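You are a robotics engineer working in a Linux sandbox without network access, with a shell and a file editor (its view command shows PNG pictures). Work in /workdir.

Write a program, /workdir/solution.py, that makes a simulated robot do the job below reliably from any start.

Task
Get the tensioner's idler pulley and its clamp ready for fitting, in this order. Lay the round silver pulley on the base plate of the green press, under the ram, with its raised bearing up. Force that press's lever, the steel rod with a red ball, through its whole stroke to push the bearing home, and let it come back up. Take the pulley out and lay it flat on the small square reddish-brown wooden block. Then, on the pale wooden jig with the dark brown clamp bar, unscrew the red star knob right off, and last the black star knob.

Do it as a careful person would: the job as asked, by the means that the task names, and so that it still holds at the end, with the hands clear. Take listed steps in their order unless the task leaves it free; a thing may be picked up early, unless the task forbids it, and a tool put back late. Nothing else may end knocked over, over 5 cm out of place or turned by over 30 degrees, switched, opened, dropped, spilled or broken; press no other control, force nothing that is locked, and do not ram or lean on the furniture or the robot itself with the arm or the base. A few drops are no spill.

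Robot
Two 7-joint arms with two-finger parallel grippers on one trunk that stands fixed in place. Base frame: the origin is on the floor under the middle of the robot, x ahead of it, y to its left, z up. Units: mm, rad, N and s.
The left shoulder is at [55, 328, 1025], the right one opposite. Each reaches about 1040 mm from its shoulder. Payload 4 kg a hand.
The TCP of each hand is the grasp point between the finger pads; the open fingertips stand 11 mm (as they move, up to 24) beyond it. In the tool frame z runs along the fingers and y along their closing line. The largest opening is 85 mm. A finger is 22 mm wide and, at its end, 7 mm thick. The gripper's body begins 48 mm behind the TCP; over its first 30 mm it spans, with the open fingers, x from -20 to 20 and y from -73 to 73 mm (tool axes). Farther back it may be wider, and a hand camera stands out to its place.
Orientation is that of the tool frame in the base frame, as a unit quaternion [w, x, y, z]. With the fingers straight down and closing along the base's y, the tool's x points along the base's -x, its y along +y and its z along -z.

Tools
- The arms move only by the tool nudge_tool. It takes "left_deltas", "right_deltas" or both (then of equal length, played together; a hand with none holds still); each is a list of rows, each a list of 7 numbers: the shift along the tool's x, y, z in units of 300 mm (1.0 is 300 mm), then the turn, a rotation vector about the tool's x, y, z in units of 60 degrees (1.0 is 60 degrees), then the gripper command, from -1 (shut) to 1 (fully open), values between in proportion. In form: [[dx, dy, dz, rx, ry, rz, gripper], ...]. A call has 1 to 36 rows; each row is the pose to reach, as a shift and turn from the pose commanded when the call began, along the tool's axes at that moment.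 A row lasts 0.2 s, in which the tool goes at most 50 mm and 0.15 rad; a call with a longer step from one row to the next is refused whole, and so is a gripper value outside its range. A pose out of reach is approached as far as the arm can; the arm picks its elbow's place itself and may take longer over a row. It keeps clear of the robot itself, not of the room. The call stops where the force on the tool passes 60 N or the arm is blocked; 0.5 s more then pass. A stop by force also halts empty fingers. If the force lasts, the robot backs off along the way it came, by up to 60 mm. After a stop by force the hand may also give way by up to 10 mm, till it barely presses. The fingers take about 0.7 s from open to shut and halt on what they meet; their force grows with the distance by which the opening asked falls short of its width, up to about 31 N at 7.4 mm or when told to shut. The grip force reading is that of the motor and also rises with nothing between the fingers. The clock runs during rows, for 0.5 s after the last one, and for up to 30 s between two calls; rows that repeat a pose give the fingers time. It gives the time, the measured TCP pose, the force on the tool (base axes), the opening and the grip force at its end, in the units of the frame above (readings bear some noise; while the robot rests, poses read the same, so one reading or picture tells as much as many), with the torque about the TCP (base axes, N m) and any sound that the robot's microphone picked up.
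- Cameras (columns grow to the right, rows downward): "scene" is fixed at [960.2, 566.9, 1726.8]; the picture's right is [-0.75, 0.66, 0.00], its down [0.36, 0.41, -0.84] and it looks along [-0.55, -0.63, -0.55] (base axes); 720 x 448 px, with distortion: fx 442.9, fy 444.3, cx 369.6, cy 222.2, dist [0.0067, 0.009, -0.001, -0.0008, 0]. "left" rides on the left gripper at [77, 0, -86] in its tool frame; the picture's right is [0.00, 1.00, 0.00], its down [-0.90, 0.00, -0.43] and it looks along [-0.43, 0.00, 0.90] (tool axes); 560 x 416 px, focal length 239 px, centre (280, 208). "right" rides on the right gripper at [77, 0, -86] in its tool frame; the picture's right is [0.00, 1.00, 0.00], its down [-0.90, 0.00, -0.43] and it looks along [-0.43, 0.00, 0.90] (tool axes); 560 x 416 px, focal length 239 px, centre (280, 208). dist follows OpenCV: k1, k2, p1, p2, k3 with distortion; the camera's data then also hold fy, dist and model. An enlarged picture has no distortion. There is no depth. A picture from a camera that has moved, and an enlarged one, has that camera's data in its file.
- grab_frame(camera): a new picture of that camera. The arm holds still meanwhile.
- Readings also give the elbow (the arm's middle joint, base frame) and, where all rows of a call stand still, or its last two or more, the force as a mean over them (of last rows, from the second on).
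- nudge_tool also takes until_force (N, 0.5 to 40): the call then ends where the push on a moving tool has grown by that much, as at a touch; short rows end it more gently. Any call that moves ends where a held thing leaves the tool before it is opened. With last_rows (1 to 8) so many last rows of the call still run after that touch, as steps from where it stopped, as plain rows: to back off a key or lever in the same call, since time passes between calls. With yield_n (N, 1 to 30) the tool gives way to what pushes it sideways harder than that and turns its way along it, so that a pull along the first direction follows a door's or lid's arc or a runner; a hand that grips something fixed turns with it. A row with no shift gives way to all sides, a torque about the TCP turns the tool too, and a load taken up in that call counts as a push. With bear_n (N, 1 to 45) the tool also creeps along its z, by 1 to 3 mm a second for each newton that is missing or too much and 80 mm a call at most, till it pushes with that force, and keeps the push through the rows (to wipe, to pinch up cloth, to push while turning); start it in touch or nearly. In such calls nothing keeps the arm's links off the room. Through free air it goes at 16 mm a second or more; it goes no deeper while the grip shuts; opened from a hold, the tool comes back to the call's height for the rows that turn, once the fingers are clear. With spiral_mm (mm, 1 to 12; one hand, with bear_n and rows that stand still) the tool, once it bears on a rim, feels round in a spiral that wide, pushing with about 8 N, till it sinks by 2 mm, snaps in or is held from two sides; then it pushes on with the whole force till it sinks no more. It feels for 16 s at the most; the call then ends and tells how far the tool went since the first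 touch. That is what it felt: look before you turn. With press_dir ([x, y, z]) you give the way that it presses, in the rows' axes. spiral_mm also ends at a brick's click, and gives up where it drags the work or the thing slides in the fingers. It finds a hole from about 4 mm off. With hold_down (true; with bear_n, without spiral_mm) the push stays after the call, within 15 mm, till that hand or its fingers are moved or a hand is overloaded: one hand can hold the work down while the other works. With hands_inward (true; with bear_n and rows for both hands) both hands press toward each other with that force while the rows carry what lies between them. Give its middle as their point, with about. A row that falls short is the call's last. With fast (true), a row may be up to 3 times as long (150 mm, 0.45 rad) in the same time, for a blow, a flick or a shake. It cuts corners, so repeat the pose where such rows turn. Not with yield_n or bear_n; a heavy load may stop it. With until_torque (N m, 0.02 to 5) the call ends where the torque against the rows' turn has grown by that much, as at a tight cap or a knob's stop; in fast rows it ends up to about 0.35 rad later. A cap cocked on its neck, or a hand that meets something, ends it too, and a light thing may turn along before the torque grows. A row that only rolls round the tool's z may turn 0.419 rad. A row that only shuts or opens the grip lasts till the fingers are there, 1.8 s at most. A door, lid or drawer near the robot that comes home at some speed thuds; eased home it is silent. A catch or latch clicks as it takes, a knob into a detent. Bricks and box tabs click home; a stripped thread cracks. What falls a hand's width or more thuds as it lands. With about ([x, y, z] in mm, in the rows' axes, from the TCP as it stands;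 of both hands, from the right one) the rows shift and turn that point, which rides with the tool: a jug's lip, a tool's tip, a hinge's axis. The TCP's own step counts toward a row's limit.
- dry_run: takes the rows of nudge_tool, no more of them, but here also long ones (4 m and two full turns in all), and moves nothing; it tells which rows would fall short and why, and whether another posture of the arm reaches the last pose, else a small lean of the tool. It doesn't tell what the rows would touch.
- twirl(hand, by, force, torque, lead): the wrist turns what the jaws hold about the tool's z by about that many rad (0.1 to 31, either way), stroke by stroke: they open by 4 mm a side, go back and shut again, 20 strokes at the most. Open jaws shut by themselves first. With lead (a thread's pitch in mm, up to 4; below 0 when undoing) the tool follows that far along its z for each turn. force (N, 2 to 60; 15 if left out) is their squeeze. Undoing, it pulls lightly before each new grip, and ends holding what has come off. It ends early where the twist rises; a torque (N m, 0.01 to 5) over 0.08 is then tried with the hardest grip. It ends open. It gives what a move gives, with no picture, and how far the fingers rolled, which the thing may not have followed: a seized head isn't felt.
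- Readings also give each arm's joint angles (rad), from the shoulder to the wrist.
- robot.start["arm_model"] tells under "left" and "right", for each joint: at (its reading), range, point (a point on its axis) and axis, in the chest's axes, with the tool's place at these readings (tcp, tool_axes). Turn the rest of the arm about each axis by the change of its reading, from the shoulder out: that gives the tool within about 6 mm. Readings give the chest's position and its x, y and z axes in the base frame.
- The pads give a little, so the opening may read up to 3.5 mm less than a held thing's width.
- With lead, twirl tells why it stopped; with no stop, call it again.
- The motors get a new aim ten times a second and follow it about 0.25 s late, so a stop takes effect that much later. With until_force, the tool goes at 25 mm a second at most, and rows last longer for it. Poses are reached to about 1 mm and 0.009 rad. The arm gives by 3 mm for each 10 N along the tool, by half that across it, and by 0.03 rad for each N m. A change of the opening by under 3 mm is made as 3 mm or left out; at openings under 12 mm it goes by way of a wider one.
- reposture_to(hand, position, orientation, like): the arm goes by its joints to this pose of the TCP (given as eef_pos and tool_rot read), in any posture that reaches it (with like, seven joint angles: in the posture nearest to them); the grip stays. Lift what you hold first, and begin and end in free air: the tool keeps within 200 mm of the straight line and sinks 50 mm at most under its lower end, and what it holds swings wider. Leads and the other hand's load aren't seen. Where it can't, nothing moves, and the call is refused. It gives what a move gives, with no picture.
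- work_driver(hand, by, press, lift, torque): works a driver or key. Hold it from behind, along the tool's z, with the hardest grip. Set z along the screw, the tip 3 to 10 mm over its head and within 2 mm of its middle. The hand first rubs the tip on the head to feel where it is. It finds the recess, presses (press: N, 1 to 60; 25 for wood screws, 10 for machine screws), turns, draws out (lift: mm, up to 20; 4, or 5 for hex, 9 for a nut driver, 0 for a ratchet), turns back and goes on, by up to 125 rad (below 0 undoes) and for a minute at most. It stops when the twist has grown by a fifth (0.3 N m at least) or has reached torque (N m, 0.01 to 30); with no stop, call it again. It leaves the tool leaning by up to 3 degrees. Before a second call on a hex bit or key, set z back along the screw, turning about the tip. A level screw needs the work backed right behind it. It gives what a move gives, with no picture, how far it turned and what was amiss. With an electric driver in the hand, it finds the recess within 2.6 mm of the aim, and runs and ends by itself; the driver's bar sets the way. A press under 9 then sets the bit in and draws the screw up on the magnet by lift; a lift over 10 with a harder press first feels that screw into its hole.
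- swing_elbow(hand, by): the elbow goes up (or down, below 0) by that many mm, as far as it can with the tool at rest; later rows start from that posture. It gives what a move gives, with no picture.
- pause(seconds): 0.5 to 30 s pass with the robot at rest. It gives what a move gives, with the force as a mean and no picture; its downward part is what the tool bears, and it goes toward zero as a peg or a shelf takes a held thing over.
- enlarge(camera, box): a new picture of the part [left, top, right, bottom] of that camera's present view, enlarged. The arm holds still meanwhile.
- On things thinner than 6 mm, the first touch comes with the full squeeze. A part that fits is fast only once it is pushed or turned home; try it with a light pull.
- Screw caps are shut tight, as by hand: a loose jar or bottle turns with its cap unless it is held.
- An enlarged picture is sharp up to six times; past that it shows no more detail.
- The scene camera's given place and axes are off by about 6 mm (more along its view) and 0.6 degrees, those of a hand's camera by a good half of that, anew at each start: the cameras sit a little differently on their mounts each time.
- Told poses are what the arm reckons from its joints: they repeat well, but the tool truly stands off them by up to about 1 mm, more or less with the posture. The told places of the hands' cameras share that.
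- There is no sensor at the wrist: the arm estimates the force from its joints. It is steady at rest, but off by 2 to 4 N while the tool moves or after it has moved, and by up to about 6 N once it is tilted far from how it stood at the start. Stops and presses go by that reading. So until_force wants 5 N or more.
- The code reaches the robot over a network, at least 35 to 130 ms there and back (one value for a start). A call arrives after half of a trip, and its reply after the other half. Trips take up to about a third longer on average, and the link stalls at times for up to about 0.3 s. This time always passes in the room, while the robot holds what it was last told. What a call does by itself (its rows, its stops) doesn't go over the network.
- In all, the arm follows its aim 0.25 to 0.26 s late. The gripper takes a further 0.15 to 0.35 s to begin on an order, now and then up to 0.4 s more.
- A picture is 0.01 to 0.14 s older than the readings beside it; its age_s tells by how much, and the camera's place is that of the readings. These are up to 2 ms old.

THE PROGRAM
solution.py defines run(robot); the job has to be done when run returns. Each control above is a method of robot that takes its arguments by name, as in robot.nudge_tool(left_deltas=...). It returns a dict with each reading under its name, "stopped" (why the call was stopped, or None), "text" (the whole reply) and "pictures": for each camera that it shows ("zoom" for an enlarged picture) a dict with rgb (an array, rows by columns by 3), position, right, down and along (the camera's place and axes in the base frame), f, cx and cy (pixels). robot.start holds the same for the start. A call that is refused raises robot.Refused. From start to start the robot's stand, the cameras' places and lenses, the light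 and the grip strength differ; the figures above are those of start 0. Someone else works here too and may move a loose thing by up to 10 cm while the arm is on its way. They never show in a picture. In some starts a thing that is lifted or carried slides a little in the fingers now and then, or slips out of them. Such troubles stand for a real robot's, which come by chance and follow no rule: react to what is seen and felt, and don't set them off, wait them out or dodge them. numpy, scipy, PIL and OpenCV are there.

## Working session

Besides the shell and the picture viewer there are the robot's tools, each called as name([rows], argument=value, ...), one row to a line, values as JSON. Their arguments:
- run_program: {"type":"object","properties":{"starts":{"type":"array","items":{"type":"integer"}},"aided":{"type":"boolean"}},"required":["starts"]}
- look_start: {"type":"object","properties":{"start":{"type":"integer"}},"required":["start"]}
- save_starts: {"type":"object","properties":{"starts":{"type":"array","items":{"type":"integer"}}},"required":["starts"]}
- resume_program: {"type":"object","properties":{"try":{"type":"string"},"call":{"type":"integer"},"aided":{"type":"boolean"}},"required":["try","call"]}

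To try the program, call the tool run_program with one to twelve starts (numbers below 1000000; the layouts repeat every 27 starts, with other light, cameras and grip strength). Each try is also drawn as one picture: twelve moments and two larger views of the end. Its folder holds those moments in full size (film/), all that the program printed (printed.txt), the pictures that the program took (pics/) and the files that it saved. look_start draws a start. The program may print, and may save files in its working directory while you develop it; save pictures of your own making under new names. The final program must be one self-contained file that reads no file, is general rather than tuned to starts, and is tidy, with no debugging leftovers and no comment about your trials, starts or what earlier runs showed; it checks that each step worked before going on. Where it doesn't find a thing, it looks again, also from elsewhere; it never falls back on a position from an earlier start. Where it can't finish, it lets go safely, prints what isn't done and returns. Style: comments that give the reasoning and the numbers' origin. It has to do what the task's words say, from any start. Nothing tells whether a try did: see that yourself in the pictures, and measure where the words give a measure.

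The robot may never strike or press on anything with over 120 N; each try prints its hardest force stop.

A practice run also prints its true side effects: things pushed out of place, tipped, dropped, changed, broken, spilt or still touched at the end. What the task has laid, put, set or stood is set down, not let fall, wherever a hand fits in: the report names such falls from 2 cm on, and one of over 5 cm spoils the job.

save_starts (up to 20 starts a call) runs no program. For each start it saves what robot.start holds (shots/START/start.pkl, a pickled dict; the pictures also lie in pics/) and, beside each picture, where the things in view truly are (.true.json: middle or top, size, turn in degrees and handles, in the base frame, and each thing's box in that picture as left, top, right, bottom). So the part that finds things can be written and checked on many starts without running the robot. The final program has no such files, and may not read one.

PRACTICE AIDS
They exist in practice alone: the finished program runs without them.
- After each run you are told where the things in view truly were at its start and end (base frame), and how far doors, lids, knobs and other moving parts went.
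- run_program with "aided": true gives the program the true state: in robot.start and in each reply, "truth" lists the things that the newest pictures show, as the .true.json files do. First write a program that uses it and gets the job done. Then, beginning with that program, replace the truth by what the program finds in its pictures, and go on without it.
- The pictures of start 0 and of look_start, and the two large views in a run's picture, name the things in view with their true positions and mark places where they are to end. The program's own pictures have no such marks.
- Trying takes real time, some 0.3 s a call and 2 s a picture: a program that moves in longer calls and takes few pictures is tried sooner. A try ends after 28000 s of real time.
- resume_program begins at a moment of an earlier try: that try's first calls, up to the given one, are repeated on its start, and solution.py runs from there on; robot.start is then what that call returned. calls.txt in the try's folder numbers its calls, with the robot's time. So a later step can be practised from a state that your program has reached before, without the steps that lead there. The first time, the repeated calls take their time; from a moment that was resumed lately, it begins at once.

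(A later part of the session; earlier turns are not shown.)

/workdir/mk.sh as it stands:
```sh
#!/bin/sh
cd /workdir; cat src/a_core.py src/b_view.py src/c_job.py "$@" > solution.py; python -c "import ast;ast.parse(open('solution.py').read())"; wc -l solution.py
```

```bash
cd /workdir && cat src/b_view.py
```

```text
# ---------------------------------------------------------------- pictures

# Every picture is scaled so that the bench's wood has this colour; that takes out light and colour cast.
WOOD = np.array([200.0, 172.0, 136.0], np.float32)


def chroma(rgb):
    """Red less green and green less blue, in per cent of the pixel's sum, and its brightness."""
    r, g, b = np.moveaxis(rgb, -1, 0)
    total = r + g + b + 15
    return 100 * (r - g) / total, 100 * (g - b) / total, total / 3


def ramp(value, no, yes):
    return np.clip((value - no) / (yes - no), 0, 1)


def colour_maps(rgb):
    """For each material, how much each pixel looks like it, from 0 to 1.

    Each ramp lies halfway between the material and its neighbours. As (red, yellow, light) these are:
    wood (6, 7, 170), green paint (-7, 12, 70), blue paint (-9, -8, 55), steel (1, 1, 190), red plastic
    (40, 4, 100), black plastic (4, 3, 45), the bar (16, 9, 70) and the block (15, 12, 140).
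    Glare pales a colour but keeps its hue, so `warm` is the hue's lead over that of wood.
    Shade deepens a colour as it darkens it, which `glow` cancels: it is 25 on the bar and 34 on the block.
    """
    red, yellow, light = chroma(rgb)
    warm, glow = red - 0.8 * yellow, red + 0.13 * light
    scarlet = ramp(red - 2.2 * yellow, 1, 8) * ramp(red, 6, 12)
    return {
        "wood": ramp(np.abs(warm), 5, 3) * ramp(yellow, 1.5, 3.5) * ramp(light, 60, 90),
        "green": ramp(warm, -3, -8) * ramp(yellow, 0, 4),
        "blue": ramp(red + yellow, 0, -7),
        "steel": ramp(red + yellow + 0.025 * light, 14.5, 11.5) * ramp(red, -4, -2) * ramp(light, 60, 100),
        "red": scarlet,
        "black": ramp(light, 120, 80) * ramp(np.abs(warm - 1), 7, 3),
        "brown": ramp(warm + 0.03 * light, 6.5, 9) * ramp(yellow, 2, 5) * ramp(light, 135, 110) * (1 - scarlet),
        "cherry": ramp(red + 0.2 * yellow + 0.04 * light, 14.7, 17.7) * ramp(glow, 25, 29) * (1 - scarlet),
    }


def corners(part):
    """Points whose convex hull is the part. A box's upright corners and its edges are rounded alike."""
    (x0, x1), (y0, y1), r = part.x, part.y, part.corner
    angles = np.radians(np.arange(7.5, 360, 15)) if r else np.radians([45, 135, 225, 315])
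    c, s = np.cos(angles), np.sin(angles)
    middle = np.column_stack([np.where(c > 0, x1 - r, x0 + r), np.where(s > 0, y1 - r, y0 + r)])
    rounded = r if r < min(x1 - x0, y1 - y0) / 4 else 0
    rings = []
    for a in np.radians([0, 45, 90] if rounded else [0]):
        inset, drop = rounded * (1 - np.cos(a)), rounded * (1 - np.sin(a))
        for z in (part.z[0] + drop, part.z[1] - drop):
            rings.append(np.column_stack([middle + (r - inset) * np.column_stack([c, s]), np.full(len(c), z)]))
    return np.concatenate(rings)


def ring(radius, height, count):
    return np.array([radius * heading(360 * k / count) + height * UP for k in range(count)])


def pixels(image, uv):
    """The image's values at any array of pixel places; zero outside the picture."""
    flat = uv.astype(np.float32).reshape(-1, uv.shape[-2], 2)
    values = [cv2.remap(image, flat[k:k + 30000], None, cv2.INTER_LINEAR) for k in range(0, len(flat), 30000)]
    return np.concatenate(values).reshape(uv.shape[:-1] + image.shape[2:])


def climb(score, start, step, halvings):
    """Pattern search for the highest score; score takes a row of values for each candidate."""
    best, step = np.array(start, float), np.array(step, float)
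    moves = np.array(list(product((0, -1, 1), repeat=len(best))))
    for _ in range(halvings + 1):
        for _ in range(12):
            scores = score(best + moves * step)
            best = best + moves[np.argmax(scores)] * step
            if np.argmax(scores) == 0:
                break
        step = step / 2
    return best, float(np.max(scores))


class View:
    """A picture with its camera, its colour maps, and a mask of the pixels that no hand hides."""

    def __init__(self, picture):
        self.eye = np.array(picture["position"], float)
        self.axes = np.column_stack([picture["right"], picture["down"], picture["along"]])
        self.focal = np.array([picture["f"], picture.get("fy") or picture["f"]], float)
        self.centre = np.array([picture["cx"], picture["cy"]], float) - 0.5
        rgb = cv2.GaussianBlur(picture["rgb"].astype(np.float32), (0, 0), 0.7)
        red, yellow, light = chroma(rgb)
        wood = (red > 1.5) & (red < 11) & (yellow > 3) & (yellow < 15) & (light > 90) & (rgb[..., 0] < 250)
        if wood.mean() > 0.03:
            wood &= light >= np.median(light[wood])
            rgb = rgb * (WOOD / np.median(rgb[wood], axis=0))
        self.rgb = rgb.astype(np.float32)
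        self.maps = colour_maps(self.rgb)
        red, yellow, light = chroma(self.rgb)
        self.tones = np.dstack([np.sqrt(light) / 1.5, red / 4, yellow / 4]).astype(np.float32)
        self.free = np.ones(rgb.shape[:2], np.float32)

    def project(self, points):
        local = (points - self.eye) @ self.axes
        return self.centre + self.focal * local[..., :2] / np.maximum(local[..., 2:], 5.0)

    def depth(self, points):
        return (points - self.eye) @ self.axes[:, 2]

    def hit(self, pixel, height):
        """Where the ray through a pixel meets a level plane."""
        ray = self.axes @ np.r_[(pixel - self.centre) / self.focal, 1.0]
        return self.eye + ray * (height - self.eye[2]) / min(ray[2], -1e-3)

    def mean(self, image, points):
        """The image's mean over the points in the last axis but one, leaving out the hidden ones."""
        uv = self.project(points)
        free = pixels(self.free, uv)
        return (pixels(image, uv) * free).sum(axis=-1) / np.maximum(free.sum(axis=-1), 0.5 * free.shape[-1])

    def fill(self, image, points, value, origin=(0, 0), zoom=1):
        """Paint the outline of a convex body."""
        uv = np.clip((self.project(points) - origin + 0.5) * zoom - 0.5, -20000, 20000)
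        cv2.fillConvexPoly(image, cv2.convexHull(np.round(uv * 16).astype(np.int32)), value, shift=4)

    def hide_own_hand(self, place, axes, opening):
        """The pads, their links and the palm, each as a convex body drawn about 2 mm too large."""
        tip, pad = fingertip(opening), opening / 2
        bodies = [[(12, y, z) for y in (pad - 1, pad + 9) for z in (tip - 1, tip - 40)],
                  [(10, pad + 16, tip - 16), (20, pad + 3, tip - 45), (18, pad + 30, tip - 50), (20, 12 + pad / 4, -62),
                   (12, 72, -85)],
                  [(19, 0, -51.5), (19, 15, -51.5), (19, 28, -58), (28, 36, -72), (28, 0, -72)]]
        for body, side in product(bodies, (-1, 1)):
            points = np.concatenate([np.multiply(body, [x, side, 1]) for x in (-1, 1)])
            self.fill(self.free, place + points @ axes.T, 0)

    def hide_spheres(self, place, axes, spheres, margin):
        """One convex body round these spheres of a tool's frame, unless it reaches behind the camera."""
        cube = np.array(list(product((-0.8, 0.8), repeat=3)))
        points = place + (spheres[:, None, :3] + (spheres[:, None, 3:] + margin) * cube).reshape(-1, 3) @ axes.T
        if self.depth(points).min() > 10:
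            self.fill(self.free, points, 0)


# ---------------------------------------------------------------- the hand cameras' mounts

# The outline that the open hand shows its own camera: straight pieces in the tool frame, with the
# background on their right. They run round a pad's tip and along the palm's ridge.
HAND_OUTLINE = [((11, 49.0, 2), (11, 49.0, 7.5), 4), ((11, 48.3, 8.5), (11, 44, 8.5), 6),
                ((8, 41.5, 9), (-7, 41.5, 9), 10), ((-11, 43.0, 4), (-11, 43.0, -22), 14),
                ((18.5, 13.3, -54), (18.5, 13.3, -52.7), 4), ((18.5, 12.5, -52), (18.5, 8, -52), 10)]


def mount_error(view, place, axes):
    """How the camera sits off its told place (shift, turn; tool axes), and the share of the outline that agrees.

    The mounts are off by up to 8 mm, while the open fingers clear the pulley by only 2.5 mm a side.
    """
    pieces = [(np.linspace(*piece) * [1, side, 1], side) for piece in HAND_OUTLINE for side in (-1, 1)]
    points = place + np.concatenate([p for p, _ in pieces]) @ axes.T
    along = np.concatenate([[side * (p[1] - p[0])] * len(p) for p, side in pieces]) @ axes.T
    tangents = view.project(points + along / 100) - view.project(points)
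    normals = tangents[:, ::-1] * [-1, 1] / np.linalg.norm(tangents, axis=1, keepdims=True)
    light = np.sqrt(view.rgb[..., 0])

    def seen(error):
        return view.project(view.eye + (points - view.eye - axes @ error[:3]) @ turn(axes @ error[3:]))

    def rise(uv, step):
        return np.maximum(pixels(light, uv + step) - pixels(light, uv - step), 0)

    # First the shift alone, to the millimetre; then all six values by least squares on the nearest edges.
    shifts = np.array(list(product(range(-12, 13), range(-8, 9), range(-12, 13))))
    scores = np.minimum(rise(view.project(points - (shifts @ axes.T)[:, None]), 3 * normals), 4).sum(axis=1)
    error = np.r_[shifts[np.argmax(scores)], 0.0, 0.0, 0.0]
    usual = np.repeat([3.0, 0.005], 3)
    for reach in (4, 3, 2, 2):
        uv, offsets = seen(error), np.linspace(-reach, reach, 8 * reach + 1)
        edges = rise(uv[:, None] + offsets[:, None] * normals[:, None], normals[:, None])
        peaks = np.maximum(edges - 0.6 * edges.max(axis=1, keepdims=True), 0)
        misses, found = peaks @ offsets / (peaks.sum(axis=1) + 1e-9), edges.max(axis=1) > 1.2
        slopes = np.column_stack([((seen(error + d) - uv) * normals).sum(axis=1) * 100 for d in np.diag(usual) / 100])
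        weighted = slopes.T * 3 * found / (1 + (3 * misses / reach) ** 2)
        error = error + usual * np.linalg.solve(weighted @ slopes + np.eye(6), weighted @ misses - error / usual)
    return error, float(np.mean(found & (np.abs(misses) < 0.8)))


# ---------------------------------------------------------------- finding things

class Outline:
    """A thing's coloured parts against the colours in the patch of a picture round where it is expected."""

    def __init__(self, view, near, reach):
        self.view = view
        self.parts = sorted((part for part in near.parts if part.colour), key=lambda part: part.z)
        self.hulls = [corners(part) for part in self.parts]
        points = near.origin + np.concatenate(self.hulls) @ near.axes.T
        uv, margin = view.project(points), 8 + reach * view.focal[0] / max(view.depth(points).mean(), 50)
        size = np.array(view.free.shape[::-1])
        self.low = np.clip(uv.min(axis=0) - margin, 0, size - 8).astype(int)
        high = np.clip(uv.max(axis=0) + margin, self.low + 8, size).astype(int)
        self.zoom = int(np.clip(360 // (high - self.low).max(), 1, 4))

        def crop(image):
            return cv2.resize(image[self.low[1]:high[1], self.low[0]:high[0]], None, fx=self.zoom, fy=self.zoom)

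        self.free, self.maps = crop(view.free), [crop(view.maps[part.colour]) for part in self.parts]
        self.gains = [(2 * likeness - 1) * self.free for likeness in self.maps]

    def paint(self, thing):
        """Each part's pixels get its number; the cameras look down, so higher parts cover lower ones."""
        labels = np.zeros(self.free.shape, np.uint8)
        for k, hull in enumerate(self.hulls, 1):
            self.view.fill(labels, thing.origin + hull @ thing.axes.T, k, self.low, self.zoom)
        return labels

    def score(self, thing):
        labels = self.paint(thing)
        return sum(gain[labels == k].sum() for k, gain in enumerate(self.gains, 1))

    def quality(self, thing):
        """The share of right pixels in the worst colour, less the share of the main colour just outside the thing.

        It is 0 if under 40 per cent of the lowest part is in view.
        """
        labels, lowest = self.paint(thing), thing.origin + self.hulls[0] @ thing.axes.T
        whole = cv2.contourArea(cv2.convexHull(self.view.project(lowest).astype(np.float32))) * self.zoom ** 2
        if self.view.depth(lowest).min() < 20 or self.free[labels > 0].sum() < 0.4 * whole:
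            return 0.0
        tally = {}
        for k, (part, likeness) in enumerate(zip(self.parts, self.maps), 1):
            seen = self.free[labels == k]
            tally[part.colour] = tally.get(part.colour, 0) + np.array([likeness[labels == k] @ seen, seen.sum()])
        outside = cv2.distanceTransform((labels == 0).astype(np.uint8), cv2.DIST_L2, 3) / self.zoom
        band = self.free * ((outside > 3) & (outside < 7))
        spill = (self.maps[0] * band).sum() / max(band.sum(), 1)
        return float(min(right / count if count > 20 else 0.6 for right, count in tally.values()) - spill)


def fit_outline(view, guess, step):
    """Slide and turn a thing till its parts cover their colours best, to a quarter millimetre: (thing, quality)."""
    outline = Outline(view, guess, 4 * step)

    def placed(x, y, yaw):
        return Thing(guess.parts, [x, y, guess.origin[2]], yaw)

    # A turn's step moves the thing's far corners as far as a shift's step does.
    steps = [step, step, np.degrees(step / np.abs(np.concatenate(outline.hulls)[:, :2]).max())]
    best, _ = climb(lambda rows: [outline.score(placed(*row)) for row in rows],
                    [*guess.origin[:2], guess.yaw], steps, int(np.log2(step)) + 2)
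    return placed(*best), outline.quality(placed(*best))


def find_outline(view, parts, centre, radius, yaws, level=BENCH):
    """The best fit of a thing to any patch of its main colour within a radius of a centre: (thing, quality)."""
    main = min((part for part in parts if part.colour), key=lambda part: part.z)
    body = np.concatenate([corners(part) for part in parts if part.colour == main.colour])
    middle = (body.min(axis=0) + body.max(axis=0)) / 2
    mask = (view.maps[main.colour] * view.free > 0.5).astype(np.uint8)
    _, _, stats, centroids = cv2.connectedComponentsWithStats(cv2.morphologyEx(mask, cv2.MORPH_OPEN, np.ones((3, 3))))
    fits = [(None, 0.0)]
    for area, centroid in zip(stats[1:, cv2.CC_STAT_AREA], centroids[1:]):
        place = view.hit(centroid, level + middle[2])
        expected = cv2.contourArea(cv2.convexHull(view.project(place + body - middle).astype(np.float32)))
        if apart(place, centre) < radius and 0.15 < area / max(expected, 1) < 3:
            guesses = [Thing(parts, place - turn(np.radians(yaw) * UP) @ middle, yaw) for yaw in yaws]
            guesses.sort(key=Outline(view, guesses[0], np.ptp(body[:, :2])).score, reverse=True)
            fits += [fit_outline(view, guess, 8.0) for guess in guesses[:3]]
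    return max(fits, key=lambda fit: fit[1])


# The pulley's upper flange shows a lip 44 mm in radius; its bearing has a dark seal 10 mm in radius.
LIP = ring(44.2, PULLEY_THICK - 1.2, 48)
FACE = np.concatenate([ring(radius, PULLEY_THICK, 10) for radius in (23, 30, 37)])


def pulley_marks(view, poses, width):
    """For rows of (x, y, z, tilt x, tilt y): how plain, 0 to 1, the lip, the face, a flush and a raised seal are.

    The steel mirrors the room, so the lip is any change of tone across it, taken over twice the width in pixels.
    """
    axes = Rotation.from_rotvec(np.column_stack([poses[:, 3:], np.zeros(len(poses))])).as_matrix()

    def at(points):
        return poses[:, None, :3] + points @ axes.transpose(0, 2, 1)

    def seal(height):
        dark, bright = (view.mean(view.tones[..., 0], at(ring(radius, height, 16))) for radius in (10.3, 17))
        return np.clip((bright - dark) / 3, 0, 1)

    uv = view.project(at(LIP))
    tangents = np.roll(uv, 1, axis=1) - np.roll(uv, -1, axis=1)
    across = width * tangents[..., ::-1] * [-1, 1] / (np.linalg.norm(tangents, axis=-1, keepdims=True) + 1e-9)
    step = np.linalg.norm(pixels(view.tones, uv + across) - pixels(view.tones, uv - across), axis=-1)
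    free = pixels(view.free, uv + across) * pixels(view.free, uv - across)
    lip = (free * step / (step + 0.7)).sum(axis=1) / np.maximum(free.sum(axis=1), 0.4 * len(LIP))
    return lip, view.mean(view.maps["steel"], at(FACE)), seal(PULLEY_THICK), seal(PULLEY_THICK + BEARING_RISE)


def fit_pulley(view, poses, ways):
    """Refine the likeliest few of many poses, along the given ways in which they may change: (pose, quality)."""
    def score(rows, width):
        lip, face, flush, raised = pulley_marks(view, rows, width)
        return 2 * lip + np.minimum(face, 0.8) + np.maximum(flush, raised) / 2

    poses = poses[view.mean(view.maps["steel"], poses[:, None, :3] + FACE[:10]) > 0.3]
    if not len(poses):
        return None, 0.0
    scale = view.focal[0] / np.median(view.depth(poses[:, :3]))
    scores, fits = score(poses, max(1.5, 3.5 * scale)), []
    for _ in range(6):
        pose = poses[np.argmax(scores)]
        scores[np.linalg.norm((poses - pose) * [1, 1, 1, 60, 60], axis=1) < 14] = 0
        for width, step in ((max(1.5, 2 * scale), 2.0), (1.2, 1.0)):
            change, _ = climb(lambda rows: score(pose + rows @ ways, width), np.zeros(len(ways)), step, 2)
            pose = pose + change @ ways
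        lip, face, flush, raised = np.ravel(pulley_marks(view, pose[None], 1.2))
        likely = face > 0.65 and max(flush, raised) > 0.2 and np.linalg.norm(pose[3:]) < 1.1
        fits.append((pose, lip if likely else 0.0))
    return max(fits, key=lambda fit: fit[1])


def find_pulley(view, centre, radius, supports):
    """The pulley flat on the bench, the block or the plate, or else as a slip may have left it; or None.

    A lip that fits scores about 0.7, and 0.5 on sunlit wood; one that only touches the true lip here and there, 0.4.
    """
    span = np.arange(-radius, radius + 1, 5.0)
    places = np.array([(centre[0] + x, centre[1] + y) for x in span for y in span if np.hypot(x, y) <= radius])

    def grid(stands, reach):
        # From afar a higher pulley looks like a farther one, so it counts only where something would bear it.
        poses = np.concatenate([np.column_stack([places, np.tile(stand, (len(places), 1))]) for stand in stands])
        room = np.min([support.distance(poses[:, :3]) for support in supports], axis=0)
        return poses[(room > -12) & ((room < reach) | (poses[:, 2] < BENCH + 15))]

    levels = [(BENCH + top, 0, 0) for top in (0, BLOCK_TOP, PLATE_TOP)]
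    pose, quality = fit_pulley(view, grid(levels, 12), np.eye(5)[:2])
    if quality < 0.6:
        # It may stand on its bearing, lean on that or on an edge, or bridge the plate and the block.
        slopes = [(15, 10), (21, 14), (28, 19), (41, 26), (54, 32), (15, 33), (21, PLATE_TOP + 14)]
        stands = [(BENCH + height, *(np.radians(tilt) * heading(azimuth)[:2]))
                  for tilt, height in slopes for azimuth in range(0, 360, 20)]
        stands += [(level + BEARING_RISE, 0, 0) for level, _, _ in levels]
        fallen, better = fit_pulley(view, grid(stands, PULLEY_RADIUS), np.diag([1, 1, 1, 1 / 30, 1 / 30]))
        if better > max(quality + 0.1, 0.6):
            pose, quality = fallen, better
    return Thing(PULLEY, pose[:3], tilt=pose[3:]) if quality > 0.5 else None


def bearing_home(view, pulley):
    """Seen aslant, a seal that stands 10 mm proud shows about 7 mm beyond the pulley's middle."""
    _, _, flush, raised = np.ravel(pulley_marks(view, np.r_[pulley.origin, pulley.tilt][None], 1.2))
    return flush > raised + 0.15


def lever_up(view, press):
    """Whether the red ball fills the place where it rests; 3 degrees of pull take it off there."""
    ball, _ = lever_pose(press, 0)
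    return view.mean(view.maps["red"], ball + ring(0.55 * BALL_RADIUS, 0, 24) @ view.axes.T) > 0.6
```

```bash
cd /workdir && cat src/c_job.py
```

```text
# ---------------------------------------------------------------- the job

LIFT = 18.0  # the pulley is carried this high over what it crosses, since it may slide 12 mm down in the fingers


def pulley_grasp(pulley, azimuth, dip):
    """The pose that takes a pulley by its rim, the pads' lowest corners 2 mm over its underside."""
    d = np.radians(dip)
    height = 2 + fingertip(2 * PULLEY_RADIUS) * np.sin(d) + 11 * np.cos(d)
    return pulley.at(0, 0, height), pulley.axes @ slant(azimuth, dip)


def rim_exit(place, axes):
    """From a grasp, back till the fingers are past the rim's widest part, then up to where all of it is seen."""
    ahead = heading(facing(axes))
    up = np.cross(axes[:, 1], ahead)
    return [(place - 25 * ahead + 6 * up, axes), (place - 70 * ahead + 40 * up, axes)]


def carried(thing, place, axes):
    """A round thing as spheres in the frame of the tool that holds it."""
    spheres = []
    for part, azimuth in product(thing.parts, range(0, 360, 30)):
        radius = min(part.corner, (part.z[1] - part.z[0]) / 2)
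        centre = thing.at(*(heading(azimuth) * (part.corner - radius) + UP * np.mean(part.z)))
        spheres.append([*((centre - place) @ axes), radius])
    return np.array(spheres)


def around(value, reach, step):
    """The value, then values ever farther to both sides of it."""
    return [value + k * step for k in sorted(range(-reach // step, reach // step + 1), key=abs)]


class Job:
    def __init__(self, robot):
        self.robot, self.reading = robot, robot.start
        self.left, self.right = Arm(self, "left", 1), Arm(self, "right", -1)
        self.things = {}
        self.knobs_on = list(KNOB_AT)
        for arm in (self.left, self.right):
            self.view(arm, robot.start["pictures"][arm.name])

    def other(self, arm):
        return self.right if arm is self.left else self.left

    def obstacles(self, arm, without=None):
        return [thing for name, thing in self.things.items() if name != without] + [self.other(arm)]

    @property
    def press(self):
        return self.things["press"]

    @property
    def inward(self):
        """The azimuth that leads in under the ram from the press's open side."""
        return self.press.yaw - 90

    def park(self, arm):
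        """High on the arm's own side, out of the other's way and in a fresh posture, with the camera on the press."""
        pose = np.array([480.0, 430.0 * arm.side, BENCH + 260]), slant(-60 * arm.side, 35)
        if arm.place[2] < BENCH + 220 or arm.side * arm.place[1] < 330:
            with suppress(OutOfReach):
                arm.go(*pose)
        if arm.place[2] < BENCH + 180:
            raise Trouble(f"the {arm.name} hand cannot rise from the work")
        arm.reposture(*pose)

    def let_go(self):
        """Set down what a hand holds, open a little, draw back along the fingers and park."""
        for arm in (self.left, self.right):
            with suppress(Trouble, self.robot.Refused):
                if arm.load is not None:
                    arm.put_down()
            with suppress(Trouble, self.robot.Refused):
                if arm.gap > 10:
                    arm.grip(min(arm.gap + 20, OPEN))
                arm.feel(arm.place - 60 * arm.axes[:, 2], 15)
        for arm in (self.left, self.right):
            with suppress(Trouble, self.robot.Refused):
                self.park(arm)
                arm.grip(OPEN)
        if "pulley" in self.things:
            self.find(self.look(self.left), "pulley")

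    # ---- looking

    def view(self, arm, picture):
        """A hand camera's picture, corrected for its mount, with both hands and the load masked."""
        view, place, axes = View(picture), arm.place, arm.axes
        if arm.mount_quality < 0.85 and arm.gap > OPEN - 0.5:
            error, quality = mount_error(view, place, axes)
            if quality > max(arm.mount_quality, 0.55):
                arm.mount, arm.mount_quality = error, quality
        view.eye, view.axes = view.eye + axes @ arm.mount[:3], turn(axes @ arm.mount[3:]) @ view.axes
        view.hide_own_hand(place, axes, arm.gap)
        if arm.load is not None:
            view.hide_spheres(place, axes, arm.load, 6)
        other = self.other(arm)
        spheres = other.spheres()
        for low, high in ((-30, 30), (-100, -15), (-200, -80)):
            view.hide_spheres(other.place, other.axes, spheres[(spheres[:, 2] > low) & (spheres[:, 2] < high)], 2)
        return view

    def look(self, arm):
        return self.view(arm, self.robot.grab_frame(camera=arm.name)["pictures"][arm.name])

    def find(self, view, name, wide=False):
        """A thing in a view, or None. It is sought within 150 mm of where it was seen last, or else more widely."""
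        last = self.things.get(name)
        if last is not None and not wide:
            centre, radius = last.origin, 150
        elif name == "press":
            centre, radius = (650, 0), 500  # all that both hands reach
        else:
            centre, radius = self.press.at(-150, 70, 0), 350  # the work lies between the press and the robot
        if name == "pulley":
            supports = [self.things[support] for support in ("press", "block", "jig", "vise") if support in self.things]
            thing = find_pulley(view, centre, radius, supports)
        else:
            # The press and the vise are bolted down about square to the robot; the block repeats every 90 degrees.
            parts, yaws = {"press": (PRESS, range(-60, 61, 30)), "vise": (VISE, range(-60, 61, 30)),
                           "block": (BLOCK, range(0, 90, 30)),
                           "jig": (jig_parts(self.knobs_on), range(0, 360, 20))}[name]
            thing, quality = find_outline(view, parts, centre, radius, yaws)
            if quality < (0.55 if name in ("press", "block") else 0.4):
                return None
        if thing is not None:
            self.things[name] = thing
        return thing

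    def seek(self, arm, name):
        """Find a thing from where the hand is, else from a little farther back, else from high on several sides."""
        thing = self.find(self.look(arm), name)
        if thing is not None:
            return thing
        target = self.things[name].origin if name in self.things else np.array([560.0, 0.0, BENCH])
        vantages = [(arm.place - 50 * heading(facing(arm.axes)) + 60 * UP, arm.axes)]
        vantages += [(target - 220 * heading(-arm.side * azimuth) + 240 * UP, slant(-arm.side * azimuth, 45))
                     for azimuth in (90, 60, 115, 35)]
        for k, pose in enumerate(vantages):
            if clearance(self.obstacles(arm), *pose, arm.spheres())[0] > 15 and arm.joints.posture(*pose) is not None:
                with suppress(OutOfReach):
                    arm.go(*pose)
                thing = self.find(self.look(arm), name, wide=k > 0)
                if thing is not None:
                    return thing
        raise Trouble(f"the {name} is not to be seen")

    def survey(self):
        """Find the press, then everything round it, then the press from close by, since all else hangs on it."""
        arm = self.left
        self.park(arm)
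        scene = View(self.robot.grab_frame(camera="scene")["pictures"]["scene"])
        if not (self.find(self.look(arm), "press") or self.find(scene, "press")):
            self.seek(arm, "press")
        self.things["lever"] = Thing(LEVER, self.press.origin, self.press.yaw)
        arm.go(self.press.at(-210, 340, 200), slant(self.inward, 35))
        view = self.look(arm)
        self.find(view, "press")
        for name in ("vise", "block", "jig", "pulley"):
            if not (self.find(view, name) or self.find(scene, name)) and name != "vise":
                self.seek(arm, name)
        for offset in (-25, 25, -70):
            arm.go(self.press.at(offset, 130, 100), slant(self.inward + 10, 20))
            press, quality = fit_outline(self.look(arm), self.press, 2.0)
            if quality > 0.7:
                self.things.update(press=press, lever=Thing(LEVER, press.origin, press.yaw))
                return
        raise Trouble("the press's outline is not plain from close by")

    # ---- the pulley

    def rim_pose(self, pulley, dip, needed):
        """A pose for the left hand round a pulley, with room to come and go and the joints at ease; or None."""
        arm, spheres, best = self.left, hand_spheres(OPEN), None
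        things = self.obstacles(arm, without="pulley")
        for azimuth in around(self.inward + 10, 90, 10):
            place, axes = pulley_grasp(pulley, azimuth, dip)
            places, turns = trace([(place, axes), *rim_exit(place, axes)], 10.0)
            # The fingertips skim what the pulley lies on, so their room to the sides is taken 10 mm higher.
            room = min(clearance(things, places, turns, spheres[spheres[:, 2] < -15]).min(),
                       clearance(things, places + 10 * UP, turns, spheres).min(),
                       clearance(things, places, turns, spheres).min() + 6)
            postures = [arm.joints.posture(p, axes) for p in places[[0, -1]]] if room > needed else [None]
            if all(angles is not None for angles in postures):
                score = min(room, 8) + 20 * min(0.5, *map(arm.joints.spare, postures))
                if best is None or score > best[0] + 1:
                    best = score, place, axes
                if score > 16:
                    break
        return best and best[1:]

    def plan_hop(self, goals):
        """A grasp, and the first goal and release that it allows. Failing the goals, an open spot on the bench.

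        The hand fits under the press's head only if it dips 20 degrees, while a hemmed-in pulley needs more.
        It wants 4 mm of room, but a pulley wedged in a corner is taken with none.
        """
        pulley, things = self.things["pulley"], self.obstacles(self.left, without="pulley")
        spots = [self.press.at(x, y, 0) for x, y in ((-140, 0), (0, 150), (-30, 230))]
        spots = [spot for spot in spots if min(thing.distance(spot + 10 * UP) for thing in things) > PULLEY_RADIUS + 20]
        for needed in (4, -1):
            grasps = {dip: self.rim_pose(pulley, dip, needed) for dip in (20, 30, 40, 55, 70, 85)}
            for goal, (dip, grasp) in product([*goals, *spots], grasps.items()):
                release = grasp and self.rim_pose(Thing(PULLEY, goal), dip, 4)
                if release:
                    return grasp, goal, release
        raise Trouble("the hand has no room round the pulley")

    def take_pulley(self, goals):
        """Grip the pulley where a look from close by has just shown it; the goal and release that this grip allows."""
        arm = self.left
        for _ in range(6):
            expected = self.things["pulley"]
            (place, axes), goal, release = self.plan_hop(goals)
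            hover = rim_exit(place, axes)[1]
            arm.go(*hover)
            pulley = self.seek(arm, "pulley")
            if pulley.off(expected) > 8 or arm.miss(*hover) > 60:
                continue
            place = place + pulley.origin - expected.origin
            arm.follow([hover, rim_exit(place, axes)[0]])
            if not arm.feel(place):
                arm.grip(SHUT)
                if 68 < arm.gap < 83:  # the rim, less what the pads give
                    arm.load = carried(self.things.pop("pulley"), arm.place, arm.axes)
                    return goal, release
                arm.grip(OPEN)
            arm.follow(rim_exit(arm.place, axes))
            self.seek(arm, "pulley")
        raise Trouble("the pulley could not be gripped")

    def hop(self, goals):
        """Move the pulley once and look where it lies afterwards; False if it was not set down but slipped."""
        arm, laid = self.left, False
        goal, (place, axes) = self.take_pulley(goals)
        try:
            arm.follow([(arm.place + LIFT * UP, arm.axes)])
            arm.go(place + LIFT * UP, axes)
            laid = arm.lower(place)
            if not laid:
                arm.put_down()
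            arm.grip(OPEN)
        except Dropped:
            arm.grip(OPEN)
            arm.feel(arm.place + 10 * UP)
        finally:
            self.things["pulley"] = Thing(PULLEY, np.r_[arm.place[:2], goal[2]])
        arm.follow(rim_exit(arm.place, arm.axes))
        self.seek(arm, "pulley")
        return laid

    def turn_over(self):
        """Roll an upside-down pulley over and rest it on its edge, from where it settles with the bearing up.

        It is taken from the plate at a dip of 20 degrees. Rolled over, the hand must dip 42 to keep its camera off
        the bench, which leaves the pulley 62 degrees steep; it would stay on its rim only beyond 74.
        """
        arm = self.left
        self.take_pulley([self.press.at(0, 0, PLATE_TOP)])
        wrist = arm.wrist
        try:
            with suppress(Dropped):
                arm.follow([(arm.place + 8 * UP, arm.axes)])
                arm.go(self.press.at(0, 170, 85), slant(self.inward + 10, 42))
                arm.roll(-np.pi)
                arm.put_down()
        finally:
            self.things["pulley"] = Thing(PULLEY, np.r_[arm.place[:2], BENCH])
        arm.grip(OPEN)
        arm.feel(arm.place - 100 * arm.axes[:, 2])
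        arm.roll_to(wrist)
        self.seek(arm, "pulley")

    def lies_at(self, goal, tolerance):
        return self.things["pulley"].off(Thing(PULLEY, goal)) < tolerance

    def press_bearing(self):
        """The ram is 24 mm wide and the bearing 28, so 4 mm off centre the ram still bears on it squarely."""
        arm, anvil = self.left, self.press.at(0, 0, PLATE_TOP)
        for _ in range(10):
            if self.things["pulley"].origin[2] > anvil[2] + BEARING_RISE / 2:  # it stands on its bearing
                self.turn_over()
            elif self.hop([anvil, self.press.at(0, 44, PLATE_TOP)]) and self.lies_at(anvil, 4):
                break
        else:
            raise Trouble("the pulley does not come to lie under the ram")
        self.park(arm)
        self.work_lever()
        arm.go(*rim_exit(*pulley_grasp(self.things["pulley"], self.inward + 10, 20))[1])
        view = self.look(arm)
        pulley = self.find(view, "pulley")
        if pulley is None or not bearing_home(view, pulley):
            raise Trouble("the bearing is not seen to be home")

    def lay_on_block(self):
        arm = self.left
        for _ in range(6):
            # The block is looked at only while the pulley covers none of it.
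            block = self.things["block"]
            if apart(self.things["pulley"].origin, block.origin) > 80:
                arm.go(block.origin - 90 * heading(self.inward) + 90 * UP, slant(self.inward, 30))
                block = self.seek(arm, "block")
            top = block.at(0, 0, BLOCK_TOP)
            if self.hop([top]) and self.lies_at(top, 8):
                self.park(arm)
                return
        raise Trouble("the pulley does not come to lie on the block")

    # ---- the lever

    def swing(self, start, end, step, pressing=True):
        """Lead the ball along its arc. A pressing hand lags, so its rows count from where it was sent."""
        angles = np.linspace(start, end, int(np.ceil(abs(end - start) / step)) + 1)[1:]
        poses = [lever_pose(self.press, angle) for angle in (*angles, end)]
        return self.right.play(poses, lever_pose(self.press, start) if pressing else None)

    def pull_lever(self):
        """Pull the held lever to its stop and lead it back; the angle that it reached.

        The ram meets the bearing at about 77 degrees and the stop is at 109. The arm gives under the load, so the
        stop shows as a hand that no longer follows. It then lags 5 to 7 degrees, which is a push of about 40 N.
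        """
        arm, sent = self.right, 75.0
        stopped = self.swing(0, sent, 3)
        reached = lever_angle(self.press, arm.place)
        while not stopped and sent < 122:
            step = 7 if sent < 105 else 2
            stopped = self.swing(sent, sent + step, 1.5)
            sent += step
            before, reached = reached, lever_angle(self.press, arm.place)
            if reached - before < 0.3 * step and sent - reached > 5:
                break
        self.swing(reached if stopped else sent, 1, 3, pressing=not stopped)
        return reached

    def work_lever(self):
        arm, (ball, axes) = self.right, lever_pose(self.press, 0)
        before = ball - 80 * axes[:, 2], axes
        self.park(arm)
        arm.go(*before)
        if not lever_up(self.look(arm), self.press):
            raise Trouble("the lever's ball is not where it rests")
        arm.follow([(ball, axes)])
        arm.grip(SHUT)
        if abs(arm.gap - 2 * BALL_RADIUS) > 5:
            raise Trouble("the lever's ball is not in the hand")
        # From where the left hand is parked, the pulley's face reads 0.7 as steel and the bare plate 0.
        view = self.look(self.left)
        if view.mean(view.maps["steel"], self.things["pulley"].origin + FACE) < 0.3:
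            raise Trouble("the pulley is no longer under the ram")
        reached = self.pull_lever()
        arm.grip(OPEN)
        arm.follow([before])
        returned = lever_up(self.look(arm), self.press)
        self.park(arm)
        if reached < 104 or not returned:
            raise Trouble(f"the lever went {reached:.0f} degrees and is {'up' if returned else 'not up'} again")

    # ---- the knobs

    def hold_pose(self, arm, jig, end):
        """Shut fingertips on a corner of the jig's base at one end, clear of the hand that turns at the other."""
        spheres, best = hand_spheres(SHUT), None
        turner = Thing([disc(65, (60, 110)), disc(100, (110, 450))], jig.at(-45 * end, 0, 0))
        things = [*self.obstacles(arm), turner]
        for corner, azimuth, dip in product((-1, 1), around(jig.yaw + 90 + 90 * end, 70, 10), (35, 45)):
            axes = slant(azimuth, dip)
            place = jig.at(70 * end, 27 * corner, JIG_TOP) - axes @ [-11, 0, fingertip(SHUT)]
            room = min(clearance(things, [place + UP * h for h in (25, 50)], [axes] * 2, spheres).min(),
                       clearance(things, place, axes, spheres[spheres[:, 2] < -20])[0], 20)
            angles = arm.joints.posture(place, axes) if room > 8 and (best is None or room + 28 > best[0]) else None
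            if angles is not None:
                score = room + 40 * min(arm.joints.spare(angles), 0.7)
                if best is None or score > best[0]:
                    best = score, place, axes
        if best is None:
            raise Trouble("there is no room to hold the jig")
        return best[1:]

    def hold_jig(self, arm, end):
        """The jig lies loose and would turn with a tight knob, so one hand presses it down with 20 N."""
        for _ in range(4):
            expected = self.things["jig"]
            place, axes = self.hold_pose(arm, expected, end)
            arm.order = SHUT
            arm.go(place + 50 * UP, axes)
            jig = self.seek(arm, "jig")
            if jig.off(expected) > 12:
                continue
            place = place + jig.at(70 * end, 0, 0) - expected.at(70 * end, 0, 0)
            arm.go(place + 50 * UP, axes)
            arm.follow([(place + 12 * UP, axes)])
            if arm.lower(place) and abs(arm.place[2] - place[2]) < 6:
                arm.play([(arm.place, arm.axes)] * 6, bear_n=20, hold_down=True, press_dir=(-UP @ axes).tolist())
                return
            arm.follow([(place + 50 * UP, axes)])
        raise Trouble("the jig could not be held")

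    def straddle_knob(self, arm, colour, axes):
        """Look down on the jig, then lower the open fingers round a knob; the place of its top."""
        arm.grip(OPEN)
        knob = self.things["jig"].at(KNOB_AT[colour], 0, KNOB_TOP)
        for _ in range(3):
            arm.go(knob + 45 * UP, axes)
            expected, knob = knob, self.seek(arm, "jig").at(KNOB_AT[colour], 0, KNOB_TOP)
            if apart(knob, expected) < 10:
                break
        arm.go(knob + 45 * UP, axes)
        arm.grip(KNOB_OPENING)
        arm.follow([(knob + 26 * UP, axes)])
        if arm.feel(knob + UP):
            raise Trouble(f"the fingers came down on the {colour} knob")
        return knob

    def twirl_off(self, arm, knob, wrist):
        """Undo a knob till it lifts off. The thread is M8, 1.25 mm a turn, and lets go after about six turns.

        Gripping the knob's flats walks the hand aside and the wrist round, so both are set back every 5 rad.
        """
        for _ in range(16):
            stopped = arm.call("twirl", hand=arm.name, by=-5.0, force=40, lead=-1.25)
            if arm.gap < 1.4 * KNOB_RADIUS:
                raise Dropped("the knob is no longer between the fingers")
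            if "come off" in (stopped or ""):
                arm.order = SHUT
                arm.load = carried(Thing(knob_parts(None), arm.place - KNOB_TALL * UP), arm.place, arm.axes)
                if not arm.feel(arm.place + 14 * UP, 12):
                    return
            arm.grip(KNOB_OPENING)
            arm.roll_to(wrist)
            arm.play([(knob + 2 * UP, slant(facing(arm.axes), 90))] * 2)
        raise Trouble("the knob does not come off")

    def stand_knob(self, arm, colour):
        """Stand the held knob on the bench beside the jig; by choice toward the press, away from the bench's edge."""
        jig, axes, hand = self.things["jig"], slant(facing(arm.axes), 90), hand_spheres(KNOB_OPENING)
        spots = [jig.at(KNOB_AT[colour] * along, 90 * side, 0) for along in (1, 0, -1) for side in (-1, 1)]
        spots.sort(key=lambda spot: spot[0] < jig.origin[0])
        spot = max(spots, key=lambda spot: min(clearance(self.obstacles(arm), spot + 33 * UP, axes, hand)[0], 10))
        arm.go(spot + (KNOB_TALL + 15) * UP, axes)
        arm.put_down()
        self.things[colour] = Thing(knob_parts(colour), spot)

    def note_knobs(self, knobs_on):
        jig, self.knobs_on = self.things["jig"], knobs_on
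        self.things["jig"] = Thing(jig_parts(knobs_on), jig.origin, jig.yaw)

    def unscrew(self, colour):
        """The hand on the knob's side turns it from above; the other holds the jig's far end."""
        if colour not in self.knobs_on:
            return
        jig, others = self.things["jig"], [other for other in self.knobs_on if other != colour]
        knob = jig.at(KNOB_AT[colour], 0, KNOB_TOP)
        turner = self.left if knob[1] > jig.origin[1] else self.right
        # The wrist is at mid-range when the hand faces away from the shoulder; a stroke spans about 100 degrees.
        holder, azimuth = self.other(turner), azimuth_of(knob - turner.joints.points[1]) - 50
        turner.reposture(np.array([450.0, knob[1] + 260 * turner.side, BENCH + 240]), slant(azimuth, 75))
        self.hold_jig(holder, -np.sign(KNOB_AT[colour]))
        knob = self.straddle_knob(turner, colour, slant(azimuth, 90))
        wrist = turner.wrist
        with suppress(Dropped):
            self.twirl_off(turner, knob, wrist)
            self.note_knobs(others)
            turner.roll_to(wrist)
            self.stand_knob(turner, colour)
        turner.grip(KNOB_OPENING)
        turner.follow([(np.r_[turner.place[:2], knob[2] + 60], turner.axes)])
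        turner.roll_to(wrist)
        holder.follow([(holder.place + 40 * UP, holder.axes)])
        self.park(holder)
        # A knob that slipped may sit on its stud again, or lie where the next hand wants to go.
        turner.go(knob + 60 * UP, slant(azimuth, 90))
        view = self.look(turner)
        if view.mean(view.maps[colour], knob + ring(10, 4, 16)) > 0.6:
            self.note_knobs([colour, *others])
            raise Trouble(f"the {colour} knob is still on its stud")
        self.note_knobs(others)
        seen, quality = find_outline(view, knob_parts(colour), knob, 150, [0])
        if quality > 0.4:
            self.things[colour] = seen
        self.park(turner)


def run(robot):
    job = Job(robot)
    steps = [("finding the things", job.survey),
             ("pressing the bearing home", job.press_bearing),
             ("laying the pulley on the block", job.lay_on_block),
             ("unscrewing the red knob", lambda: job.unscrew("red")),
             ("unscrewing the black knob", lambda: job.unscrew("black"))]
    for k, (name, step) in enumerate(steps):
        for _ in range(3):
            try:
                step()
                break
            except (Trouble, robot.Refused) as trouble:
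                print(f"{name}: {trouble}")
                job.let_go()
        else:
            print("Not done:", ", ".join(name for name, _ in steps[k:]))
            return
    print("Done.")
```

```bash
cd /workdir && cat dev/wrap.py dev/drop.py; cat dev/ed.py; cat dev/sv.py; ls runs | tail -20
```

```text
# ======== dev wrapper
import pickle, time, traceback
np.set_printoptions(precision=1, suppress=True, linewidth=200)
LOGF = open('log.txt', 'w')
def L(*a): print(*a, file=LOGF, flush=True)
class W: T = {}; n = 0; job = None; knobs = []; last = None
def note(truth):
    for t in truth or []:
        if t['name'] == 'star knob': continue
        old = W.T.get(t['name'])
        if old and t['name'] in ('idler pulley', 'cherry foot block', 'clamping jig', 'pulley bearing') and (np.abs(np.subtract(old['centre'], t['centre'])).max() > 1.5 or abs(old.get('tilt', 0) - t.get('tilt', 0)) > 1) and t['name'] != 'pulley bearing':
            L('   TRUE', t['name'], t['centre'], t['yaw'], t.get('tilt'))
        W.T[t['name']] = t
    W.knobs = [(t['centre'], t.get('tilt')) for t in truth or [] if t['name'] == 'star knob']
_call = Arm.call
def call(arm, control, **a):
    try: return _call(arm, control, **a)
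    except arm.job.robot.Refused as e: L('REFUSED', control, e); raise
    finally:
        r = arm.job.reading
        txt = [l[:110] for l in r['text'].split('\n') if not l.startswith(('right_', 'left_', 'chest', 'time', 'stops so', 'left joints', 'right joints', 'truth', 'strokes'))]
        fr = [f.name for f in traceback.extract_stack()[:-1] if f.name not in ('call', 'play', 'run', '<module>', '<lambda>')][-3:]
        L('%.0f' % r['time_s'], arm.name[0], '>'.join(fr), len(a.get(arm.name + '_deltas', [])), arm.place.round().astype(int), 'F', arm.read('wrist_force').round().astype(int), 'g%.0f' % arm.gap, 'q', arm.read('joint angles'), txt or '')
Arm.call = call
def look(job, arm):
    r = job.robot.grab_frame(camera=arm.name); note(r.get('truth')); W.n += 1
    v = job.view(arm, r['pictures'][arm.name]); o = job.other(arm)
    pickle.dump(dict(pic=r['pictures'][arm.name], cam=arm.name, truth=r.get('truth'), place=arm.place, axes=arm.axes, gap=arm.gap, held=arm.load is not None, all=dict(W.T), knobs=list(job.knobs_on), mount=arm.mount, free=v.free.astype(np.uint8), things={k: (t.origin, t.yaw, t.tilt) for k, t in job.things.items()}), open('v%03d.pkl' % W.n, 'wb'))
    L('   look', W.n, arm.name, 'mount q %.2f' % arm.mount_quality, W.knobs if abs(arm.axes[2, 2]) > 0.99 else '')
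    return v
Job.look = look
def true_of(name):
    k = {'pulley': 'idler pulley', 'block': 'cherry foot block', 'jig': 'clamping jig'}.get(name)
    if k in W.T: t = W.T[k]; return np.array([*t['centre'][:2], t['foot_top_z'][0]]), t['yaw']
    if name in ('press', 'vise') and 'arbor press anvil' in W.T: return np.array(W.T['arbor press anvil']['top']) + ([0, 0, -40] if name == 'press' else [-340, -68, -40]), 0
    return np.full(3, np.nan), 0
_find = Job.find
def find(job, view, name, wide=False):
    t = _find(job, view, name, wide); p, y = true_of(name)
    L('   find', name, 'LOST' if t is None else 'err %s yaw %.0f tilt %s' % (t.origin - p, 0 if name == 'pulley' else (t.yaw - y + 45) % 90 - 45, np.degrees(t.tilt)), np.ravel(pulley_marks(view, np.r_[t.origin, t.tilt][None], 1.2)).round(2).tolist() if t and name == 'pulley' and 0 else '')
    return t
Job.find = find
_fit = fit_outline
def fit_outline(view, guess, step):
    t, q = _fit(view, guess, step)
    if step != 8.0: L('   fit', t.origin, '%.1f q %.2f' % (t.yaw, q))
    return t, q
_fo = find_outline
def find_outline(*a, **k):
    t, q = _fo(*a, **k); L('   outline q %.2f' % q); return t, q
_hop = Job.plan_hop
def plan_hop(job, goals):
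    g, goal, r = _hop(job, goals); L('   plan az %.0f dip %.0f ->' % (facing(g[1]), np.degrees(np.arcsin(-g[1][2, 2]))), goal - job.press.origin, 'az %.0f' % facing(r[1])); return g, goal, r
Job.plan_hop = plan_hop
_lower = Arm.lower
def lower(arm, place):
    if arm.load is not None and arm.gap > 60:
        note(arm.job.robot.grab_frame(camera='left').get('truth')); t = W.T['idler pulley']; L('   HELD', np.array(t['centre']) - arm.place, t.get('tilt'))
    return _lower(arm, place)
Arm.lower = lower
_run = run
def run(robot):
    note(robot.start.get('truth'))
    try: _run(robot)
    except Exception: print(traceback.format_exc()[-500:])

KEYS = {np.float64(960.2): 0, np.float64(648.6): 1, np.float64(940.1): 2, np.float64(749.6): 3, np.float64(1004.9): 4, np.float64(737.0): 5, np.float64(715.7): 6, np.float64(1190.1): 7, np.float64(737.2): 8, np.float64(1228.9): 9, np.float64(1047.1): 10, np.float64(1213.3): 11, np.float64(853.6): 12, np.float64(950.9): 13, np.float64(740.5): 14, np.float64(685.4): 15, np.float64(805.2): 16, np.float64(596.7): 17, np.float64(530.4): 18, np.float64(952.3): 19, np.float64(1009.7): 20, np.float64(1020.5): 21, np.float64(715.4): 22, np.float64(679.4): 23, np.float64(536.8): 24, np.float64(812.0): 25, np.float64(714.4): 26, np.float64(1258.8): 27, np.float64(941.9): 28, np.float64(763.7): 29, np.float64(751.2): 30, np.float64(898.5): 31, np.float64(882.8): 32, np.float64(747.8): 33, np.float64(811.3): 34, np.float64(900.2): 35, np.float64(482.4): 36, np.float64(672.9): 37, np.float64(971.5): 38, np.float64(883.7): 39}
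# staged drops: start -> (which carry, place in the press frame of the pulley's foot)
PLAN = {9: (1, (-20, 84, 50)), 3: (1, (-80, 30, 58)), 4: (1, (-92, 40, 58)), 10: 'stud'}
_go = Arm.go; W.carry = 0; W.done = False
def fake(arm):
    load = arm.load; arm.grip(min(arm.gap + 15, OPEN)); W.done = True; L('STAGED DROP'); raise Dropped('staged')
def go(arm, place, axes):
    if arm.load is not None and not W.done:
        if arm.gap > 60 and isinstance(W.plan, tuple):
            W.carry += 1
            if W.carry == W.plan[0]:
                _go(arm, arm.job.press.at(*W.plan[1]) + 18 * UP, axes); fake(arm)
        elif W.plan == 'stud': arm.feel(np.r_[arm.job.things['jig'].at(-45, 0, 0)[:2], arm.place[2]]); arm.lower(arm.place - 12 * UP); fake(arm)
        elif W.plan == 'bar': _go(arm, arm.place + [22, 0, 0], arm.axes); fake(arm)
    return _go(arm, place, axes)
Arm.go = go
_run2 = run
def run(robot):
    W.plan = PLAN.get(KEYS.get(round(robot.start['pictures']['scene']['position'][0], 1)))
    if isinstance(W.plan, tuple): Job.unscrew = lambda *a: None
    elif W.plan:
        Job.press_bearing = Job.lay_on_block = lambda job: job.park(job.left); u = Job.unscrew; Job.unscrew = lambda j, c: c == 'red' and u(j, c)
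    _run2(robot)
class Ed:
    def __init__(s,f): s.f='/workdir/src/'+f; s.s=open(s.f).read()
    def __call__(s,a,b):
        assert s.s.count(a)==1,(s.s.count(a),a); s.s=s.s.replace(a,b); open(s.f,'w').write(s.s)
    def between(s,a,b,new):
        i=s.s.index(a); j=s.s.index(b,i); s.s=s.s[:i]+new+s.s[j:]; open(s.f,'w').write(s.s)
A,B,C=Ed('a_core.py'),Ed('b_view.py'),Ed('c_job.py')
import sys,pickle,numpy as np,cv2
sys.path.insert(0,'dev')
from vm import mont
ims=[]
for f in sys.argv[2:]:
    r,s,n=f.split(':'); v=pickle.load(open('runs/%03d_start%s/v%03d.pkl'%(int(r),s,int(n)),'rb')); im=(v['pic']['rgb']*(0.55+0.45*v['free'][...,None])).astype(np.uint8); cv2.putText(im,f,(4,16),0,0.55,(255,255,0),2); ims.append(im)
mont(ims,'pics/m0.png',min(3,len(ims)),float(sys.argv[1]))
014_start17
014_start20
014_start26
014_start27
014_start28
014_start31
014_start35
014_start39
014_start9
015_start0
015_start1
015_start17
015_start24
016_start1
017_start10
017_start12
017_start2
017_start5
017_start7
017_start9
```

```bash
cd /workdir && ./mk.sh dev/wrap.py dev/drop.py && nproc
```

```text
1368 solution.py
2
```

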